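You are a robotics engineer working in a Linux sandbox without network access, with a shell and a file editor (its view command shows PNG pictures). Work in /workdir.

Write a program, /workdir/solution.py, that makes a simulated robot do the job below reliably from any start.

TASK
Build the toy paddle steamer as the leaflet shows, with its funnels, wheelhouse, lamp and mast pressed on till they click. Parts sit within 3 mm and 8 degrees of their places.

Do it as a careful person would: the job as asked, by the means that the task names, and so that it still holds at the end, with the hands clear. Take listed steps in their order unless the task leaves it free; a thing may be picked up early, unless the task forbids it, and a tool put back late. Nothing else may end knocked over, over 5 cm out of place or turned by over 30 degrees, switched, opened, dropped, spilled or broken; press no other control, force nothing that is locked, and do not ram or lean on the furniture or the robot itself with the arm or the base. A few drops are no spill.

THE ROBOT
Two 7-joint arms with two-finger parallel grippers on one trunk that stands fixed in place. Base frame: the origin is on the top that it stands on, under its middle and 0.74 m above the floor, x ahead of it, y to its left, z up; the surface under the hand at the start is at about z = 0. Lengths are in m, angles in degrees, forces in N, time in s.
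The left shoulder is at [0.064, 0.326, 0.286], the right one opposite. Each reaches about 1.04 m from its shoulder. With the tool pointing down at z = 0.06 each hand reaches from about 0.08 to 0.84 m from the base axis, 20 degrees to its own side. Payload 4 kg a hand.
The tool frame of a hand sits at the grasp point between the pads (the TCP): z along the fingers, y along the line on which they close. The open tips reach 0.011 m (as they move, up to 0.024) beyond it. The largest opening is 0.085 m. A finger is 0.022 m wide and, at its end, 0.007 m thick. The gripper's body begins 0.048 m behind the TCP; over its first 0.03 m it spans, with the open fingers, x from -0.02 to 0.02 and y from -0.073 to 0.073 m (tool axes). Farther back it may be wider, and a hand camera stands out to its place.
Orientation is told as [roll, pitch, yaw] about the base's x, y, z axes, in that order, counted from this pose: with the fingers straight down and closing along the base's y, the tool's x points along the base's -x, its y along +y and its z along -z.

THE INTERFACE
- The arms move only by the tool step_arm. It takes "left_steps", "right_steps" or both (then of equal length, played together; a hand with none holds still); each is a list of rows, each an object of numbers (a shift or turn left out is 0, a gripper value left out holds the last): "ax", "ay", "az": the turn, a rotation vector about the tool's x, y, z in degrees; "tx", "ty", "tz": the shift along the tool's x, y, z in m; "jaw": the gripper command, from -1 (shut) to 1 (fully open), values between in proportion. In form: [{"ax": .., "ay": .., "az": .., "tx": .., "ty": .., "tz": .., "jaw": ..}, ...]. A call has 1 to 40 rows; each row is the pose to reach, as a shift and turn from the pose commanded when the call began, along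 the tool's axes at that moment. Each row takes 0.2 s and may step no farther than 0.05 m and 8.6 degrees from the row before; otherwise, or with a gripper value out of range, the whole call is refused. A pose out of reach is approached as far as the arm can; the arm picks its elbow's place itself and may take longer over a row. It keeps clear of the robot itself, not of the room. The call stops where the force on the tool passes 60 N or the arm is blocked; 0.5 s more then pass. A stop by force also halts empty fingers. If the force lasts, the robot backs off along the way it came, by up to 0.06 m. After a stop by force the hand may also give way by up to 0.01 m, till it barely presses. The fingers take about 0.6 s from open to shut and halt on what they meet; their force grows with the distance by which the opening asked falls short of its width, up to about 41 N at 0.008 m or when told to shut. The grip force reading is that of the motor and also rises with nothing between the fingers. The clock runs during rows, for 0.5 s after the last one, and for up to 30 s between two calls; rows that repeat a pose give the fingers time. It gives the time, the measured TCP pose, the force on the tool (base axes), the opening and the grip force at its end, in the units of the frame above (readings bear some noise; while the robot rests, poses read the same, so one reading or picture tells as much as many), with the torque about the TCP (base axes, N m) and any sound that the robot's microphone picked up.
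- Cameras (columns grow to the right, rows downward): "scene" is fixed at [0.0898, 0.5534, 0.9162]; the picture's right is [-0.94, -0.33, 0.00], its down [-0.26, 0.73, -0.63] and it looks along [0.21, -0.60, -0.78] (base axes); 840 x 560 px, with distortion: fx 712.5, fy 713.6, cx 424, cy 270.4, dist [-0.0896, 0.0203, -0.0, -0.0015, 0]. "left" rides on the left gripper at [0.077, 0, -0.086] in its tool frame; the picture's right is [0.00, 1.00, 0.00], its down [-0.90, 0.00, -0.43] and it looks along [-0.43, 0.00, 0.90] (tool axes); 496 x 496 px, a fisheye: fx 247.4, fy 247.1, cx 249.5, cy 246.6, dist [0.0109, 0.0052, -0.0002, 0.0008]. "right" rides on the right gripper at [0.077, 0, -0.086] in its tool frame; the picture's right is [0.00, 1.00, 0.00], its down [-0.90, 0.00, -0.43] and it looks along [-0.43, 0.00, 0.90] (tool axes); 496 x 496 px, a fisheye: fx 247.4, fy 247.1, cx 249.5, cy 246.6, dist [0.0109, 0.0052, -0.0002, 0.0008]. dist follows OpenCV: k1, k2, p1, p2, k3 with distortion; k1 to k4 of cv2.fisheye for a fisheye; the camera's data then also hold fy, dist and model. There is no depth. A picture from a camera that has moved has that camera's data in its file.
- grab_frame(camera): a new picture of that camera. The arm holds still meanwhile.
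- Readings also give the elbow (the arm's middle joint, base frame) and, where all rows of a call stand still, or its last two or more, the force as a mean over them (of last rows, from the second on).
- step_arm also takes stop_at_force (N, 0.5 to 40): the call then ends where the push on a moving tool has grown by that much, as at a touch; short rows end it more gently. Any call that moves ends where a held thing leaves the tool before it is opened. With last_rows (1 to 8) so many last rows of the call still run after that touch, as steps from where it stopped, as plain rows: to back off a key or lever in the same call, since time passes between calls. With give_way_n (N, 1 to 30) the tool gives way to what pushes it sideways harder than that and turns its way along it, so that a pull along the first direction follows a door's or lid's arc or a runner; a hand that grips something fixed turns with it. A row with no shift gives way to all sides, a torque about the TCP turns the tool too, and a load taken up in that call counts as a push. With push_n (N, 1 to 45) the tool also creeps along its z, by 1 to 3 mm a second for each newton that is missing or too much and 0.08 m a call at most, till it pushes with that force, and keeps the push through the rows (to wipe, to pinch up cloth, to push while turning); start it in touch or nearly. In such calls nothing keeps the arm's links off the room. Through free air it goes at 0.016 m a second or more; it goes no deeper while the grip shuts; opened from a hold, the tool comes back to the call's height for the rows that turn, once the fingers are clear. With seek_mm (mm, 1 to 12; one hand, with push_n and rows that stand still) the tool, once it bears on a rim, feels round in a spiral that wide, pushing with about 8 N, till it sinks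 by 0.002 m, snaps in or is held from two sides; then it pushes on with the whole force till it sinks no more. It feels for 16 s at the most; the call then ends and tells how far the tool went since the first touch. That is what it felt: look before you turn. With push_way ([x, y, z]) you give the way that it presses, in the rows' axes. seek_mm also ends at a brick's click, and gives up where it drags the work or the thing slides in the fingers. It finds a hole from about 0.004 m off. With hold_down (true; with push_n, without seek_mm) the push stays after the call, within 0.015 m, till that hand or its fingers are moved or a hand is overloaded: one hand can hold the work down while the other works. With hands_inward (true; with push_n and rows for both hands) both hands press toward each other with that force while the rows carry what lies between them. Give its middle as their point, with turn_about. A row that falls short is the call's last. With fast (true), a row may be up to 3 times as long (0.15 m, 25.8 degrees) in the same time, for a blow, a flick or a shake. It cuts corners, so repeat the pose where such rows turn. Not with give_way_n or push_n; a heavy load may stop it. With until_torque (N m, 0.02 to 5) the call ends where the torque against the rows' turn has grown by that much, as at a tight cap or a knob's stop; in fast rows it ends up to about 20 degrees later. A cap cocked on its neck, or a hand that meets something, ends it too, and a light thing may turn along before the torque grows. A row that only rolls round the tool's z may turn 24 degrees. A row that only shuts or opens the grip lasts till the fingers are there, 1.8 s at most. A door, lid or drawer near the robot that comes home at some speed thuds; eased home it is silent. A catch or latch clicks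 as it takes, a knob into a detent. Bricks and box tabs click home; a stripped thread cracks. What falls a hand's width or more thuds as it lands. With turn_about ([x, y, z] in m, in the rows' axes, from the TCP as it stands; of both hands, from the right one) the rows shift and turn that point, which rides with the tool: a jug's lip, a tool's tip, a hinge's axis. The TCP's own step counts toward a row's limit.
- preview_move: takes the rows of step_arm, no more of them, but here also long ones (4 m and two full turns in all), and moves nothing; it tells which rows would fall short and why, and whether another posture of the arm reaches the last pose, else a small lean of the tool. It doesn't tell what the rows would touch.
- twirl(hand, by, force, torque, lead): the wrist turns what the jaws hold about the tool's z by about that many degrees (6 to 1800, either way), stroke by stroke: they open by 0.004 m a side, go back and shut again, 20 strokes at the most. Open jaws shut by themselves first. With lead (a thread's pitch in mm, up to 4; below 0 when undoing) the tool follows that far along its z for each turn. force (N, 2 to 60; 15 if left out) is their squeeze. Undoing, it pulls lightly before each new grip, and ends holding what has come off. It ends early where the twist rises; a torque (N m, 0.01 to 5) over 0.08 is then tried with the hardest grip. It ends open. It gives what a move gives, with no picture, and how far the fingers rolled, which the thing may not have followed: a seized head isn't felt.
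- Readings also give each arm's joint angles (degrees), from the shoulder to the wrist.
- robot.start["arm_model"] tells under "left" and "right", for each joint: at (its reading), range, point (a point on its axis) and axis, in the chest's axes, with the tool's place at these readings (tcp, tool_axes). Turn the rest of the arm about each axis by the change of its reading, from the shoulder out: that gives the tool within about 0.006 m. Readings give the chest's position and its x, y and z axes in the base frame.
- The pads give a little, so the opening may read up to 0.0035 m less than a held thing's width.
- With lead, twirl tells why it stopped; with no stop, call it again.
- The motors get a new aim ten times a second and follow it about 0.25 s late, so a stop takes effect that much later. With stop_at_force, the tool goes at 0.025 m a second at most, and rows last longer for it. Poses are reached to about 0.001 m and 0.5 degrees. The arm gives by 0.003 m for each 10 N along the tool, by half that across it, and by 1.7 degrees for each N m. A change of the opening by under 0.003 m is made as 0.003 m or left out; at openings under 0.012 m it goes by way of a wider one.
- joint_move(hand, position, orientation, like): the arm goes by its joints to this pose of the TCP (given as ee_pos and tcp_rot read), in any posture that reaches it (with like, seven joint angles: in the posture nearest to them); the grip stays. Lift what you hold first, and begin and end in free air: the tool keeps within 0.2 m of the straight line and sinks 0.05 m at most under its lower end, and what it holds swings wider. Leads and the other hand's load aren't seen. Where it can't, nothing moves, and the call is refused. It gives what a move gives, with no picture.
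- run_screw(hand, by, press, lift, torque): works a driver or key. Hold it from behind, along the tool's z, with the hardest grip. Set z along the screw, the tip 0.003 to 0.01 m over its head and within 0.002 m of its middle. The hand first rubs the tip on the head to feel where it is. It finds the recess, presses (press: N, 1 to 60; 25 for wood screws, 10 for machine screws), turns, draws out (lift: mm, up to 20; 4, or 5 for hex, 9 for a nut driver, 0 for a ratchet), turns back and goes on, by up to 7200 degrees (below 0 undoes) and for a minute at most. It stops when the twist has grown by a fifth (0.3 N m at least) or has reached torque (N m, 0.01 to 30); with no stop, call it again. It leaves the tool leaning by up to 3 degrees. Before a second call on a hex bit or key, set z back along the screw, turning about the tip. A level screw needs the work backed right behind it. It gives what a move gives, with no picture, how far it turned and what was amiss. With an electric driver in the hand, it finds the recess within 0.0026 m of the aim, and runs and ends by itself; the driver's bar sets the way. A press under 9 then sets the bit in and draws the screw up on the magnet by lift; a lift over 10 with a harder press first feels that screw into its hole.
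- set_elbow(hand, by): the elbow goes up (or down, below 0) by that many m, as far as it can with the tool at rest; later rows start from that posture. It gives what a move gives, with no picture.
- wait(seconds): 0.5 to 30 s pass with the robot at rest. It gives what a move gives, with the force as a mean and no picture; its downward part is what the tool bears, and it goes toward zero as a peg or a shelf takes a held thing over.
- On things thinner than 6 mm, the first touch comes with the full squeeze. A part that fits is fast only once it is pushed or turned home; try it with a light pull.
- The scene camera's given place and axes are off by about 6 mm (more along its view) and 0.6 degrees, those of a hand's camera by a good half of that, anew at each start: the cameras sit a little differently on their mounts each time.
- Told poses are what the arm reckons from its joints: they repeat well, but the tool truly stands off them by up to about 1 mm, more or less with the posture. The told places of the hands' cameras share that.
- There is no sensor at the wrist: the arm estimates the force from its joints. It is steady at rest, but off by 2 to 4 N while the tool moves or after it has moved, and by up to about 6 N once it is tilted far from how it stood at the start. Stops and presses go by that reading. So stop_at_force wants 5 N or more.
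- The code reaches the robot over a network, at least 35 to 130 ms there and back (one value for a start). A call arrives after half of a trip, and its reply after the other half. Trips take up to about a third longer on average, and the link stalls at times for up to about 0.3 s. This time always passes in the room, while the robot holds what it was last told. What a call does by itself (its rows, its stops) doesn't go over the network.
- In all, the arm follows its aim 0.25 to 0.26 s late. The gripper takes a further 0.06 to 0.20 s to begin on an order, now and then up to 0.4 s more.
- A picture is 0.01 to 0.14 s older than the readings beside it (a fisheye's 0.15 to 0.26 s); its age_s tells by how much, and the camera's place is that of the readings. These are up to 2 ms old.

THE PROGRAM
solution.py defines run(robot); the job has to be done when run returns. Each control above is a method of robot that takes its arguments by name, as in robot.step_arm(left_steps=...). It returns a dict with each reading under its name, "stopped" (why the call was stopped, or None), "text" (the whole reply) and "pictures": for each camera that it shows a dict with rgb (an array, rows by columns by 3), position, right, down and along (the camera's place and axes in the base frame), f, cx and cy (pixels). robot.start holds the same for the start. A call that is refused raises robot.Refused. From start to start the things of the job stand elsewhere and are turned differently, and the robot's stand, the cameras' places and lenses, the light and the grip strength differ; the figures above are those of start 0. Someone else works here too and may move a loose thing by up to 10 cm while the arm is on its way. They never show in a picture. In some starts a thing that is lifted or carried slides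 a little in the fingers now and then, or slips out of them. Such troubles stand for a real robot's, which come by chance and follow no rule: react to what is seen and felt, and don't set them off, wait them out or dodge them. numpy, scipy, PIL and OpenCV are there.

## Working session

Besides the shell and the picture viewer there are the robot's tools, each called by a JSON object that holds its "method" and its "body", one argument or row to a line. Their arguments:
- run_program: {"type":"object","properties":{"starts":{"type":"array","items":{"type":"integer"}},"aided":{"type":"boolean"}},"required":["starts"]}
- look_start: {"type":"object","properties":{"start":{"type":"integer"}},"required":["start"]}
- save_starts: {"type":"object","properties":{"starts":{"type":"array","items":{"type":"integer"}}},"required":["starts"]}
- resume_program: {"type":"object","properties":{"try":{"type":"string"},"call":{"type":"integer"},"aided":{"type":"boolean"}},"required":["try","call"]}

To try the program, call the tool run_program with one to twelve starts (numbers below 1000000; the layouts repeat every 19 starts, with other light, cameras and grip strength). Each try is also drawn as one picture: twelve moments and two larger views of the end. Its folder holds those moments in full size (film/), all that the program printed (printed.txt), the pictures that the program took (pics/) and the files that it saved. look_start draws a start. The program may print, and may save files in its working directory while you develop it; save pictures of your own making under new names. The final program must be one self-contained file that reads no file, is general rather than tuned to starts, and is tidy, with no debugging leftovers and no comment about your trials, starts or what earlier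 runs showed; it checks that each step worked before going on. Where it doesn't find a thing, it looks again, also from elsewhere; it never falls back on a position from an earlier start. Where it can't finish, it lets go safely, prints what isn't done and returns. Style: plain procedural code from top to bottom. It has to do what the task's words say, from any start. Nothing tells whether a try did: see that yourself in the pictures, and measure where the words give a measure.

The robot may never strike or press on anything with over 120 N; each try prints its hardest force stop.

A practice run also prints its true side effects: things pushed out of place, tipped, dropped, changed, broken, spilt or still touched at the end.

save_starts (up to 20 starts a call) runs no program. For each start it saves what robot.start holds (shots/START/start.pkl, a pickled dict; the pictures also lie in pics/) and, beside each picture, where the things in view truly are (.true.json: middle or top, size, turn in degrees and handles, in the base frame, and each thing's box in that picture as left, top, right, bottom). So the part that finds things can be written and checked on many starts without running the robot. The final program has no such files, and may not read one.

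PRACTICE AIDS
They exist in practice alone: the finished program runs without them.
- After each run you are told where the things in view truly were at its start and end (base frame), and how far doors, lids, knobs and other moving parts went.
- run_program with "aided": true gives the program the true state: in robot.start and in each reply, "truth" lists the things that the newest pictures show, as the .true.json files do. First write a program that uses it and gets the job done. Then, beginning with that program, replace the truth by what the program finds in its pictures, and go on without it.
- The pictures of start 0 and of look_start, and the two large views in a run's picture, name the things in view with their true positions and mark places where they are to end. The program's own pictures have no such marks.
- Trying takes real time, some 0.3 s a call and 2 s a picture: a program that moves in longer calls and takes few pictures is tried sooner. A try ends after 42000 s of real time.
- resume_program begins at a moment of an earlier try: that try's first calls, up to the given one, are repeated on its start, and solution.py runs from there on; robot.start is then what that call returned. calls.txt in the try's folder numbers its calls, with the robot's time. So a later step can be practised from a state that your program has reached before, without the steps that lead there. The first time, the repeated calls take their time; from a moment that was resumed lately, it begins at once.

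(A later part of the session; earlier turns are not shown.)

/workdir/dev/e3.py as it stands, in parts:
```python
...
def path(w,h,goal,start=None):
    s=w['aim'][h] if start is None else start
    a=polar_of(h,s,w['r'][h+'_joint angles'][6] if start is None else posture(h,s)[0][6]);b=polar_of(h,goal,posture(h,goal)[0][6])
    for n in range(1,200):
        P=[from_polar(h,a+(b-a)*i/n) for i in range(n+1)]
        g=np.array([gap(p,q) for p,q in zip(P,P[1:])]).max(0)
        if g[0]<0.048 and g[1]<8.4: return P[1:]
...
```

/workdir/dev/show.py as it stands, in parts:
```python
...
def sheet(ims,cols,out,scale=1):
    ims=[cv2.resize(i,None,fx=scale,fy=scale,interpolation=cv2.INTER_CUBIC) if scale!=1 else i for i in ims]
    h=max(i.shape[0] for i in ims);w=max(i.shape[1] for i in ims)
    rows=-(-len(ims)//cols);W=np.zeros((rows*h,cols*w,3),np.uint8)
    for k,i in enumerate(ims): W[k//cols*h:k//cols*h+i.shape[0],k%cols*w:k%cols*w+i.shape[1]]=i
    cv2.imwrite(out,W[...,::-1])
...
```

{"method": "run_program", "body": {
  "starts": [15,16,17,18]
}}

```text
start 15: the program ran to its end; ended at 36 s after 22 calls; force stops 0; side effects: none; picture: runs/008_start15/film.png
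truly, at the start (base frame, m): paddle wheel axle middle [0.2, 0.23, 0.037], turned -103.0 degrees; main deck middle [0.405, -0.025, 0.025], turned -90.0 degrees; boat saloon middle [0.2, -0.02, 0.022], turned -90.0 degrees; upper deck middle [0.272, -0.298, 0.018], turned 161.0 degrees; funnel top middle [0.386, 0.252, 0.015], turned 4.0 degrees; funnel top middle [0.573, -0.289, 0.006], turned 128.0 degrees; wheelhouse roof middle [0.599, 0.274, 0.005], turned -130.0 degrees; lifeboat middle [0.268, -0.198, 0.016], turned 88.0 degrees; lifebuoy ring middle [0.328, 0.144, 0.014], turned -26.0 degrees; lifebuoy ring middle [0.33, -0.218, 0.014], turned 171.0 degrees; cargo barrel middle [0.178, -0.11, 0.019], turned -146.0 degrees; boat flag middle [0.115, -0.269, 0.01], turned 178.0 degrees; boat funnel middle [0.218, 0.07, 0.021], turned 54.0 degrees; boat funnel middle [0.409, -0.212, 0.021], turned 35.0 degrees; boat wheelhouse middle [0.175, 0.317, 0.024], turned 79.0 degrees; boat lamp middle [0.444, 0.23, 0.017], turned -136.0 degrees
truly, at the end (base frame, m): paddle wheel axle middle [0.2, 0.23, 0.037], turned -103.0 degrees; main deck middle [0.405, -0.025, 0.025], turned -90.0 degrees; boat saloon middle [0.2, -0.02, 0.022], turned -90.0 degrees; upper deck middle [0.272, -0.298, 0.018], turned 161.0 degrees; funnel top middle [0.386, 0.252, 0.015], turned 4.0 degrees; wheelhouse roof middle [0.599, 0.274, 0.005], turned -130.0 degrees; lifeboat middle [0.268, -0.198, 0.016], turned 88.0 degrees; lifebuoy ring middle [0.328, 0.144, 0.014], turned -26.0 degrees; lifebuoy ring middle [0.33, -0.218, 0.014], turned 171.0 degrees; cargo barrel middle [0.178, -0.11, 0.019], turned -146.0 degrees; boat flag middle [0.115, -0.269, 0.01], turned 178.0 degrees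; boat funnel middle [0.218, 0.07, 0.021], turned 54.0 degrees; boat funnel middle [0.409, -0.212, 0.021], turned 35.0 degrees; boat wheelhouse middle [0.175, 0.317, 0.024], turned 79.0 degrees; boat lamp middle [0.444, 0.23, 0.017], turned -136.0 degrees; boat mast middle [0.405, -0.28, 0.051], turned -90.0 degrees

start 16: the program ran to its end; ended at 44 s after 22 calls; force stops 0; side effects: none; picture: runs/008_start16/film.png
truly, at the start (base frame, m): paddle wheel axle middle [0.306, 0.208, 0.037], turned 85.0 degrees; main deck middle [0.405, -0.025, 0.025], turned -90.0 degrees; boat saloon middle [0.2, -0.02, 0.022], turned -90.0 degrees; upper deck middle [0.2, -0.275, 0.018], turned -90.0 degrees; funnel top middle [0.227, 0.354, 0.006], turned 170.0 degrees; funnel top middle [0.312, -0.294, 0.015], turned 6.0 degrees; wheelhouse roof middle [0.186, 0.215, 0.014], turned -103.0 degrees; lifeboat middle [0.205, -0.155, 0.016], turned -90.0 degrees; lifebuoy ring middle [0.21, 0.086, 0.014], turned 176.0 degrees; lifebuoy ring middle [0.27, -0.22, 0.014], turned -90.0 degrees; cargo barrel middle [0.096, -0.239, 0.01], turned -71.0 degrees; boat flag middle [0.366, -0.372, 0.019], turned 104.0 degrees; boat funnel middle [0.283, 0.138, 0.021], turned 10.0 degrees; boat funnel middle [0.315, -0.19, 0.021], turned 179.0 degrees; boat wheelhouse middle [0.445, 0.255, 0.024], turned -2.0 degrees; boat lamp middle [0.485, 0.303, 0.008], turned -59.0 degrees
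truly, at the end (base frame, m): paddle wheel axle middle [0.306, 0.208, 0.037], turned 85.0 degrees; main deck middle [0.405, -0.025, 0.025], turned -90.0 degrees; boat saloon middle [0.2, -0.02, 0.022], turned -90.0 degrees; upper deck middle [0.2, -0.275, 0.018], turned -90.0 degrees; funnel top middle [0.227, 0.354, 0.006], turned 170.0 degrees; funnel top middle [0.312, -0.294, 0.015], turned 6.0 degrees; wheelhouse roof middle [0.186, 0.215, 0.014], turned -103.0 degrees; lifeboat middle [0.205, -0.155, 0.016], turned -90.0 degrees; lifebuoy ring middle [0.21, 0.086, 0.014], turned 176.0 degrees; lifebuoy ring middle [0.27, -0.22, 0.014], turned -90.0 degrees; cargo barrel middle [0.096, -0.239, 0.01], turned -71.0 degrees; boat flag middle [0.366, -0.372, 0.019], turned 104.0 degrees; boat funnel middle [0.283, 0.138, 0.021], turned 10.0 degrees; boat funnel middle [0.315, -0.19, 0.021], turned 179.0 degrees; boat wheelhouse middle [0.445, 0.255, 0.024], turned -2.0 degrees; boat lamp middle [0.485, 0.303, 0.008], turned -59.0 degrees

start 17: the program ran to its end; ended at 46 s after 22 calls; force stops 0; side effects: none; picture: runs/008_start17/film.png
truly, at the start (base frame, m): paddle wheel axle middle [0.16, 0.212, 0.037], turned -5.0 degrees; main deck middle [0.405, -0.025, 0.025], turned -90.0 degrees; boat saloon middle [0.22, -0.023, 0.022], turned 98.0 degrees; upper deck middle [0.284, -0.321, 0.018], turned -17.0 degrees; funnel top middle [0.547, 0.306, 0.006], turned 164.0 degrees; funnel top middle [0.447, -0.349, 0.015], turned -52.0 degrees; wheelhouse roof middle [0.251, 0.278, 0.014], turned 80.0 degrees; lifeboat middle [0.205, -0.155, 0.016], turned -90.0 degrees; lifebuoy ring middle [0.3, 0.173, 0.014], turned -176.0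 degrees; lifebuoy ring middle [0.382, -0.209, 0.014], turned 149.0 degrees; cargo barrel middle [0.498, -0.269, 0.01], turned 52.0 degrees; boat flag middle [0.248, -0.408, 0.01], turned 15.0 degrees; boat funnel middle [0.397, 0.151, 0.021], turned -2.0 degrees; boat funnel middle [0.335, -0.22, 0.032], turned -90.0 degrees; boat wheelhouse middle [0.341, 0.234, 0.024], turned -12.0 degrees; boat lamp middle [0.251, 0.37, 0.008], turned -137.0 degrees
truly, at the end (base frame, m): paddle wheel axle middle [0.16, 0.212, 0.037], turned -5.0 degrees; main deck middle [0.405, -0.025, 0.025], turned -90.0 degrees; boat saloon middle [0.22, -0.023, 0.022], turned 98.0 degrees; upper deck middle [0.284, -0.321, 0.018], turned -17.0 degrees; funnel top middle [0.547, 0.306, 0.006], turned 164.0 degrees; funnel top middle [0.447, -0.349, 0.015], turned -52.0 degrees; wheelhouse roof middle [0.251, 0.278, 0.014], turned 80.0 degrees; lifeboat middle [0.205, -0.155, 0.016], turned -90.0 degrees; lifebuoy ring middle [0.3, 0.173, 0.014], turned -176.0 degrees; lifebuoy ring middle [0.382, -0.209, 0.014], turned 149.0 degrees; cargo barrel middle [0.498, -0.269, 0.01], turned 52.0 degrees; boat flag middle [0.248, -0.408, 0.01], turned 15.0 degrees; boat funnel middle [0.397, 0.151, 0.021], turned -2.0 degrees; boat funnel middle [0.335, -0.22, 0.032], turned -90.0 degrees; boat wheelhouse middle [0.341, 0.234, 0.024], turned -12.0 degrees; boat lamp middle [0.251, 0.37, 0.008], turned -137.0 degrees

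start 18: the program ran to its end; ended at 37 s after 22 calls; force stops 0; side effects: none; picture: runs/008_start18/film.png
truly, at the start (base frame, m): paddle wheel axle middle [0.158, 0.209, 0.033], turned -133.0 degrees; main deck middle [0.405, -0.025, 0.025], turned -90.0 degrees; boat saloon middle [0.2, -0.02, 0.022], turned -90.0 degrees; upper deck middle [0.192, -0.343, 0.018], turned 49.0 degrees; funnel top middle [0.447, 0.345, 0.012], turned -40.0 degrees; funnel top middle [0.499, -0.397, 0.006], turned 152.0 degrees; wheelhouse roof middle [0.216, 0.318, 0.014], turned -73.0 degrees; lifeboat middle [0.199, -0.227, 0.016], turned 42.0 degrees; lifebuoy ring middle [0.205, 0.11, 0.014], turned -90.0 degrees; lifebuoy ring middle [0.385, -0.217, 0.014], turned -57.0 degrees; cargo barrel middle [0.373, -0.408, 0.01], turned -9.0 degrees; boat flag middle [0.514, -0.284, 0.01], turned -2.0 degrees; boat funnel middle [0.328, 0.173, 0.021], turned -73.0 degrees; boat funnel middle [0.335, -0.22, 0.032], turned -90.0 degrees; boat wheelhouse middle [0.291, 0.227, 0.024], turned -119.0 degrees; boat lamp middle [0.293, 0.377, 0.008], turned 127.0 degrees
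truly, at the end (base frame, m): paddle wheel axle middle [0.158, 0.209, 0.033], turned -133.0 degrees; main deck middle [0.405, -0.025, 0.025], turned -90.0 degrees; boat saloon middle [0.2, -0.02, 0.022], turned -90.0 degrees; upper deck middle [0.192, -0.343, 0.018], turned 49.0 degrees; funnel top middle [0.447, 0.345, 0.012], turned -40.0 degrees; funnel top middle [0.499, -0.397, 0.006], turned 152.0 degrees; wheelhouse roof middle [0.216, 0.318, 0.014], turned -73.0 degrees; lifeboat middle [0.199, -0.227, 0.016], turned 42.0 degrees; lifebuoy ring middle [0.205, 0.11, 0.014], turned -90.0 degrees; lifebuoy ring middle [0.385, -0.217, 0.014], turned -57.0 degrees; cargo barrel middle [0.373, -0.408, 0.01], turned -9.0 degrees; boat flag middle [0.514, -0.284, 0.01], turned -2.0 degrees; boat funnel middle [0.328, 0.173, 0.021], turned -73.0 degrees; boat funnel middle [0.335, -0.22, 0.032], turned -90.0 degrees; boat wheelhouse middle [0.291, 0.227, 0.024], turned -119.0 degrees; boat lamp middle [0.293, 0.377, 0.008], turned 127.0 degrees
```

```bash
cd /workdir; cat dev/base.py dev/show.py dev/shp.py; cat dev/cal1.py
```

```text
import numpy as np, cv2, pickle
from scipy.spatial.transform import Rotation as Rot

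DOWN = np.diag([-1.0, 1.0, -1.0])
def rot(axis, deg):
    a=np.asarray(axis,float); return Rot.from_rotvec(a/np.linalg.norm(a)*np.radians(deg)).as_matrix()
X,Y,Z=np.eye(3)
def pose_of(r,h):
    return np.array(r[h+'_ee_pos'],float), Rot.from_euler('xyz',r[h+'_tcp_rot'],degrees=True).as_matrix()@DOWN
def cam_axes(p):
    return np.array([p['right'],p['down'],p['along']],float).T
def project(p,P):
    q=(np.asarray(P,float)-np.asarray(p['position']))@cam_axes(p)
    d=p['dist']
    if p['model']=='fisheye':
        r=np.hypot(q[...,0],q[...,1])+1e-12; t=np.arctan2(r,q[...,2]); t2=t*t
        s=t*(1+t2*(d[0]+t2*(d[1]+t2*(d[2]+t2*d[3]))))/r
        x,y=q[...,0]*s,q[...,1]*s
    else:
        a,b=q[...,0]/q[...,2],q[...,1]/q[...,2]; r2=a*a+b*b
        k=1+r2*(d[0]+r2*(d[1]+r2*d[4]))
        x=a*k+2*d[2]*a*b+d[3]*(r2+2*a*a); y=b*k+d[2]*(r2+2*b*b)+2*d[3]*a*b
    return np.stack([p['f']*x+p['cx'],p['fy']*y+p['cy']],-1)
def rays(p,uv):
    uv=np.asarray(uv,float)
    x=(uv[...,0]-p['cx'])/p['f']; y=(uv[...,1]-p['cy'])/p['fy']; d=p['dist']
    if p['model']=='fisheye':
        rd=np.hypot(x,y)+1e-12; t=rd.copy()
        for _ in range(8):
            t2=t*t; t=rd/(1+t2*(d[0]+t2*(d[1]+t2*(d[2]+t2*d[3]))))
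        q=np.stack([x/rd*np.sin(t),y/rd*np.sin(t),np.cos(t)],-1)
    else:
        K=np.array([[p['f'],0,p['cx']],[0,p['fy'],p['cy']],[0,0,1]])
        u=cv2.undistortPoints(uv.reshape(-1,1,2),K,np.array(d,float)).reshape(uv.shape)
        q=np.concatenate([u,np.ones(u.shape[:-1]+(1,))],-1); q/=np.linalg.norm(q,axis=-1,keepdims=True)
    return q@cam_axes(p).T
def on_plane(p,uv,z):
    d=rays(p,uv); o=np.asarray(p['position'],float)
    return o+d*((z-o[2])/d[...,2])[...,None]
def tri(obs):
    A=np.zeros((3,3));b=np.zeros(3)
    for p,uv in obs:
        d=rays(p,uv);M=np.eye(3)-np.outer(d,d);A+=M;b+=M@np.asarray(p['position'])
    return np.linalg.solve(A,b)
import sys,pickle,cv2,numpy as np
def sheet(ims,cols,out,scale=1):
    ims=[cv2.resize(i,None,fx=scale,fy=scale,interpolation=cv2.INTER_CUBIC) if scale!=1 else i for i in ims]
    h=max(i.shape[0] for i in ims);w=max(i.shape[1] for i in ims)
    rows=-(-len(ims)//cols);W=np.zeros((rows*h,cols*w,3),np.uint8)
    for k,i in enumerate(ims): W[k//cols*h:k//cols*h+i.shape[0],k%cols*w:k%cols*w+i.shape[1]]=i
    cv2.imwrite(out,W[...,::-1])
def virt(p,t,half,n=330):
    o=np.asarray(p['position'],float);a=np.array(t,float)-o;a/=np.linalg.norm(a)
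    r=np.cross(a,[0,0,1.]);r/=np.linalg.norm(r);d=np.cross(a,r)
    u,v=np.meshgrid(np.linspace(-half,half,n),np.linspace(-half,half,n))
    return np.array(t)+u[...,None]*r+v[...,None]*d,(o,a,r,d)
def zoom(p,t,half,n=330,label='',pts=None,gain=1.0):
    from base import project
    G,(o,a,r,d)=virt(p,t,half,n)
    uv=project(p,G).astype(np.float32)
    im=cv2.remap(p['rgb'],uv[...,0],uv[...,1],cv2.INTER_CUBIC)
    im=np.clip(im*float(gain),0,255).astype(np.uint8)
    if pts is not None:
        if not isinstance(pts,list): pts=[pts]
        for P,col in zip(pts,[(0,255,255),(255,0,255),(0,255,0),(255,255,0)]*5):
            q=P-o;D=np.linalg.norm(np.array(t)-o)
            for x,y in zip((q@r/(q@a)*D/half+1)*(n-1)/2,(q@d/(q@a)*D/half+1)*(n-1)/2):
                if 0<=x<n-1 and 0<=y<n-1: im[int(y):int(y)+2,int(x):int(x)+2]=col
    cv2.putText(im,str(label),(3,14),0,0.45,(255,255,255),1)
    return im
def ortho(p,o,ex,ey,xr,yr,ppm=5,grid=10,gain=1.2,label=''):
    from base import project
    u,v=np.meshgrid(np.arange(xr[0],xr[1],1/ppm),np.arange(yr[1],yr[0],-1/ppm))
    uv=project(p,np.array(o)+1e-3*(u[...,None]*np.array(ex)+v[...,None]*np.array(ey))).astype('f')
    im=np.clip(cv2.remap(p['rgb'],uv[...,0],uv[...,1],cv2.INTER_CUBIC)*float(gain),0,255).astype(np.uint8)
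    for x in range(-300,300,grid):
        for y in range(-300,300,grid):
            c=(int((x-xr[0])*ppm),int((yr[1]-y)*ppm))
            cv2.circle(im,c,2 if x==0 or y==0 else 1,(0,255,255) if (x%50 and y%50) else (255,0,255),-1)
    cv2.putText(im,str(label),(3,14),0,0.45,(255,255,255),1)
    return im
exec(open('src/10_geometry.py').read());exec(open('src/20_shapes.py').read())
import sys,pickle; sys.path.insert(0,'dev')
from base import project,rays,cam_axes
from show import *
from scipy.optimize import least_squares
np.set_printoptions(precision=2,suppress=True,linewidth=170)
def hidden(solids,pts,eye,eps=0.15e-3):
    out=np.zeros(len(pts),bool)
    for s in solids:
        pl=s['planes'];a=pts@pl[:,:3].T+pl[:,3]+eps;b=eye@pl[:,:3].T+pl[:,3]+eps
        t=a/(a-b+1e-15)
        lo=np.where(a>b,t,0).max(1).clip(0);hi=np.where(a<=b,t,1).min(1).clip(None,1)
        out|=lo<hi
    return out
def visible(m,T,p):
    eye=apply(inverse(T),np.array(p['position']));v=unit(eye-m['points'])
    a=np.sum(v*m['face_a'],1);b=np.sum(v*m['face_b'],1)
    k=np.where(m['printed'],a>0.25,(a*b<0)|(m['sharp']&(a>0.2)&(b>0.2)))
    i=np.nonzero(k)[0];i=i[~hidden(m['solids'],m['points'][i],eye)]
    W=apply(T,m['points'][i]);uv=project(p,W);t=project(p,W+1e-4*m['tangents'][i]@T[:3,:3].T)-uv
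    n=unit(np.c_[t[:,1],-t[:,0]]);w=length(t)*1e4*m['sizes'][i]
    ok=(length(uv-248)<255)&(uv.min(1)>5)&(uv.max(1)<490)&((uv[:,1]<288)|((abs(uv[:,0]-250)<75)&(uv[:,1]<400)))
    return W[ok],uv[ok],n[ok],w[ok]
def measure(p,uv,n,k):
    s=np.arange(-k-1,k+1.01,0.25);q=(uv[:,None]+n[:,None]*s[None,:,None]).astype('f')
    if 'lin' not in p: p['lin']=cv2.GaussianBlur(p['rgb'].astype('f'),(0,0),0.6)
    v=cv2.remap(p['lin'],q[...,0],q[...,1],cv2.INTER_CUBIC)
    g=length(v[:,8:]-v[:,:-8]);s=s[4:-4]
    pk=np.zeros_like(g);pk[:,1:-1]=(g[:,1:-1]>=g[:,2:])&(g[:,1:-1]>=g[:,:-2])
    sc=pk*np.sqrt(g)*np.exp(-.5*(s/(k*.7))**2);j=sc.argmax(1);G=(g*pk)[np.arange(len(j)),j]
    return uv+n*s[j][:,None],np.clip((G-6)/25,0,1)
def shapefit(build,par,free,T0,P,ids,half,ks=(7,4,2.5,2),at=None,dofs=(3,3,.7,.01,.01,.1)):
    par=dict(par);T=T0.copy();c=apply(T0,build(par)['middle']);off=np.zeros((len(ids),3));tw=np.zeros(6)
    for it,k in enumerate((ks[0],)*2+tuple(ks)+(ks[-1],)*2):
        m=build(par);fr=free if it>=2 else [];ms=[build({**par,f:par[f]+0.2}) for f in fr]
        N=6+3*len(ids)+len(fr);A=[];b=[];E=[]
        for j,i in enumerate(ids):
            p=P[i];Tj=shift(off[j])@T;W,uv,n,w=visible(m,Tj,p)
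            if len(W)<5: continue
            q,cf=measure(p,uv,n,k);r=np.sum((q-uv)*n,1);J=np.zeros((len(W),N))
            for a in range(6): J[:,a]=np.sum((project(p,apply(nudge(np.eye(6)[a]*1e-4,c),W))-uv)*n,1)*1e4
            J[:,6+3*j:9+3*j]=J[:,:3]
            for a,m2 in enumerate(ms):
                W2,uv2,n2,_=visible(m2,Tj,p);d,l=cKDTree(np.c_[W2*1e3,n2**2,n2.prod(1)]).query(np.c_[W*1e3,n**2,n.prod(1)])
                J[:,6+3*len(ids)+a]=np.clip(np.sum((uv2[l]-uv)*n,1)/0.2,-4,4)*(d<1)
            ww=np.sqrt(cf*np.minimum(w,3)/3/(1+(r/(k*.25))**2))/0.4
            A.append(J*ww[:,None]);b.append(r*ww);E.append(np.abs(r[cf>.5]))
        pr=np.r_[1e3/np.array(dofs[:3]),1/np.array(dofs[3:]),np.full(3*len(ids),1/0.4e-3),np.full(len(fr),1.0)]
        A.append(np.diag(pr));b.append(-pr*np.r_[tw,off.ravel(),np.zeros(len(fr))])
        x=np.linalg.lstsq(np.vstack(A),np.concatenate(b),rcond=None)[0]
        T=nudge(x[:6],c)@T;tw+=x[:6];off+=x[6:6+off.size].reshape(-1,3)
        for a,f in enumerate(fr): par[f]+=float(np.clip(x[6+off.size+a],-1.5,1.5))
    print({f:round(par[f],2) for f in free},T[:3,3]*1e3,round(heading(T[:3,0]),1),'med',np.median(np.concatenate(E)))
    m=build(par)
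    return [zoom(P[i],c if at is None else apply(T,np.array(at)*1e-3),half,320,i,visible(m,shift(off[j])@T,P[i])[0],1.3) for j,i in enumerate(ids)]
exec(open('dev/shp.py').read());exec(open('src/30_parts.py').read())
from base import Rot
P=pickle.load(open('dev/cal0.pkl','rb'))[:45]
O={'saloon':shift(.251,-.021,.0085)@turn(Z,-90),'main deck':shift(.456,-.006,.009)@turn(Z,-90),'upper deck':shift(.231,-.3277,.0085)@turn(Z,114.7),'lifeboat':shift(.2703,-.145,.0085)@turn(Z,53.4),'roof':shift(.2187,.2886,.008)}
names=list(O)
def fix(p,x,o):
    A=cam_axes(p);q=dict(p);q['position']=p['position']+A@x[:3]*1e-3+o[:3]*1e-3
    q['right'],q['down'],q['along']=(Rot.from_rotvec(o[3:],degrees=True).as_matrix()@A@Rot.from_rotvec(x[3:6],degrees=True).as_matrix()).T
    q['f']=p['f']+x[6];q['fy']=p['fy']+x[6];q['cx']=p['cx']+x[7];q['cy']=p['cy']+x[8];return q
N=18+6*len(O)+6*len(P);x=np.zeros(N)
def un(x):
    c={'left':x[:9],'right':x[9:18]};o=x[18+6*len(O):].reshape(-1,6)
    return [fix(p,c[p['cam']],o[i]) for i,p in enumerate(P)],[O[n]@nudge(x[18+6*j:24+6*j]*[1e-3,1e-3,1e-3,.01745,.01745,.01745],np.zeros(3)) for j,n in enumerate(names)]
for p in P: p['lin']=cv2.GaussianBlur(p['rgb'].astype('f'),(0,0),0.6)
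for k,lens in ((3,.01),(2,.01),(1.5,5)):
    Q,T=un(x);obs=[]
    for i,p in enumerate(Q):
        for j,n in enumerate(names):
            if length(T[j][:3,3]-p['position'])>0.3: continue
            W,uv,nn,w=visible(shape_of(n),T[j],p)
            if len(W)<30: continue
            q,cf=measure(p,uv,nn,k);ok=(cf>.7)&(length(q-uv)<k*.7)
            obs.append((i,j,apply(inverse(T[j]),W)[ok],q[ok],nn[ok]))
    sg=np.r_[np.tile([5,5,5,1,1,1,lens,lens,lens],2),np.tile([5,5,.5,.05,.05,5],len(O)),np.tile([.4,.4,.4,.06,.06,.06],len(P))]
    def res(x):
        Q,T=un(x)
        return np.concatenate([np.sum((project(Q[i],apply(T[j],L))-q)*n,1)/.5 for i,j,L,q,n in obs]+[x/sg])
    r=res(x);J=np.array([(res(x+1e-3*e)-r)*1e3 for e in np.eye(N)]).T
    C=np.linalg.inv(J.T@J);x=x-C@J.T@r
    print(x[:9],x[9:18],np.sqrt(np.diag(C))[9:18],np.std(res(x))*.5)
o=x[18+6*len(O):].reshape(-1,6);print(o.std(0));print(np.c_[np.arange(17),o[:17]])
import re
L=[l for l in open('runs/004_start0/printed.txt') if 'err' in l]
M=[[np.array(list(map(float,g.split()))) for g in re.findall(r'\[([^\],]*?)\]',l)[:3]] for l in L]
R0=pickle.load(open('runs/004_start0/pics.pkl','rb'))[:45]
out=[]
for i,p in enumerate(R0):
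    c,e,er=min(M,key=lambda m:length(m[0]+m[1]*1e-3-p['tool'][0]))
    if abs(e).max()>3: continue
    Rc=Rot.from_rotvec(-er,degrees=True).as_matrix()@p['tool'][1]
    ce=(p['position']-c-Rc@np.array([.07495,-.0005 if p['cam']=='left' else .0005,-.0857]))*1e3
    cr=Rot.from_matrix(cam_axes(p)@(Rc@Rot.from_euler('zyx',[90,-25.5,0],degrees=True).as_matrix()).T).as_rotvec(degrees=True)
    out.append(np.r_[e,ce,o[i,:3],er,cr,o[i,3:]])
out=np.array(out);print(out.std(0));print(out.mean(0))
C=np.corrcoef(out.T)
for a,b in ((0,3),(0,6),(3,6),(9,12),(9,15),(12,15)): print(a,b,[round(C[a+k,b+k],2) for k in range(3)])
```

```bash
cd /workdir; mkdir -p data; for s in $(seq 0 18); do f=$(ls -d runs/00[578]_start$s | tail -1); cp $f/pics.pkl data/survey$s.pkl; done; python3 -c "
import sys;sys.path.insert(0,'dev')
from show import *
P=pickle.load(open('data/survey5.pkl','rb'))
print(P[0].keys())
sheet([p['rgb'] for p in P],4,'pics/a.png',0.9)
S=pickle.load(open('shots/5/start.pkl','rb'));print(S.keys());print({k:(v if k!='rgb' else 0) for k,v in S['pictures']['scene'].items()})
"; ls runs/007_start5 runs/007_start5/pics; cat shots/5/pics/*scene.true.json | head -c 1500
```

```text
dict_keys(['position', 'right', 'down', 'along', 'f', 'cx', 'cy', 'fy', 'dist', 'model', 'age_s', 'rgb', 'cam', 'reading'])
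dict_keys(['stopped', 'text', 'clock', 'left_ee_pos', 'left_tcp_rot', 'left_wrist_force', 'left_ft_torque', 'left_gripper_width', 'left_grip_force', 'left_joint angles', 'left_elbow', 'right_ee_pos', 'right_tcp_rot', 'right_wrist_force', 'right_ft_torque', 'right_gripper_width', 'right_grip_force', 'right_joint angles', 'right_elbow', 'chest position', 'chest axes', 'pictures', 'arm_model'])
{'position': array([4.2000e-02, 9.0000e-04, 1.0721e+00]), 'right': array([-0.2296, -0.9733,  0.    ]), 'down': array([-0.9572,  0.2258, -0.1812]), 'along': array([ 0.1764, -0.0416, -0.9834]), 'f': 648.1, 'cx': 424.0, 'cy': 270.4, 'fy': 649.2, 'dist': array([-0.0896,  0.0203, -0.    , -0.0015,  0.    ]), 'model': 'radial', 'age_s': 0.095, 'rgb': 0}
runs/007_start5:
calls.txt
film
film.png
pics
pics.pkl
printed.txt
solution.py

runs/007_start5/pics:
000_left.json
000_left.png
000_right.json
000_right.png
000_scene.json
000_scene.png
004_left.json
004_left.png
005_right.json
005_right.png
007_left.json
007_left.png
008_right.json
008_right.png
010_left.json
010_left.png
012_right.json
012_right.png
014_left.json
014_left.png
017_left.json
017_left.png
019_left.json
019_left.png
022_right.json
022_right.png
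024_right.json
024_right.png
027_right.json
027_right.png
{"time_s": 0.0, "things": [{"name": "paddle wheel axle", "centre": [0.23, 0.195, 0.037], "size": [0.055, 0.12, 0.055], "yaw": -90.0, "tilt": 0, "foot_top_z": [0.009, 0.064], "box": [256, 255, 307, 335]}, {"name": "main deck", "centre": [0.405, -0.025, 0.025], "size": [0.258, 0.058, 0.032], "yaw": -90.0, "tilt": 0, "foot_top_z": [0.009, 0.041], "box": [313, 142, 466, 201]}, {"name": "boat saloon", "centre": [0.216, -0.028, 0.022], "size": [0.12, 0.046, 0.026], "yaw": -103.0, "tilt": 0, "foot_top_z": [0.009, 0.035], "box": [381, 258, 455, 289]}, {"name": "upper deck", "centre": [0.239, -0.331, 0.018], "size": [0.152, 0.054, 0.017], "yaw": -92.0, "tilt": 0, "foot_top_z": [0.009, 0.026], "box": [543, 197, 635, 244]}, {"name": "funnel top", "centre": [0.434, 0.346, 0.012], "size": [0.026, 0.025, 0.012], "yaw": -42.0, "tilt": 34, "foot_top_z": [-0.003, 0.027], "box": [168, 194, 183, 210]}, {"name": "funnel top", "centre": [0.519, -0.265, 0.006], "size": [0.026, 0.025, 0.012], "yaw": -102.0, "tilt": 0, "foot_top_z": [0.0, 0.012], "box": [501, 72, 517, 89]}, {"name": "wheelhouse roof", "centre": [0.408, 0.25, 0.014], "size": [0.04, 0.04, 0.009], "yaw": 61.0, "tilt": 0, "foot_top_z": [0.009, 0.018], "box": [220, 191, 245, 215]}, {"name": "lifeboat", "centre": [0.235, -0.205, 0.016], "size": [0.022, 0.05, 0.013], "yaw": 80.0, "tilt": 0, "foot_top_z": [0.009, 0.022], "box": [512, 223, 526, 254]}, {"name": "lifebuoy ring", "centre": [0.197, 0.08, 0.014], "size": [0.028, 0.026, 0.009], "y
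```

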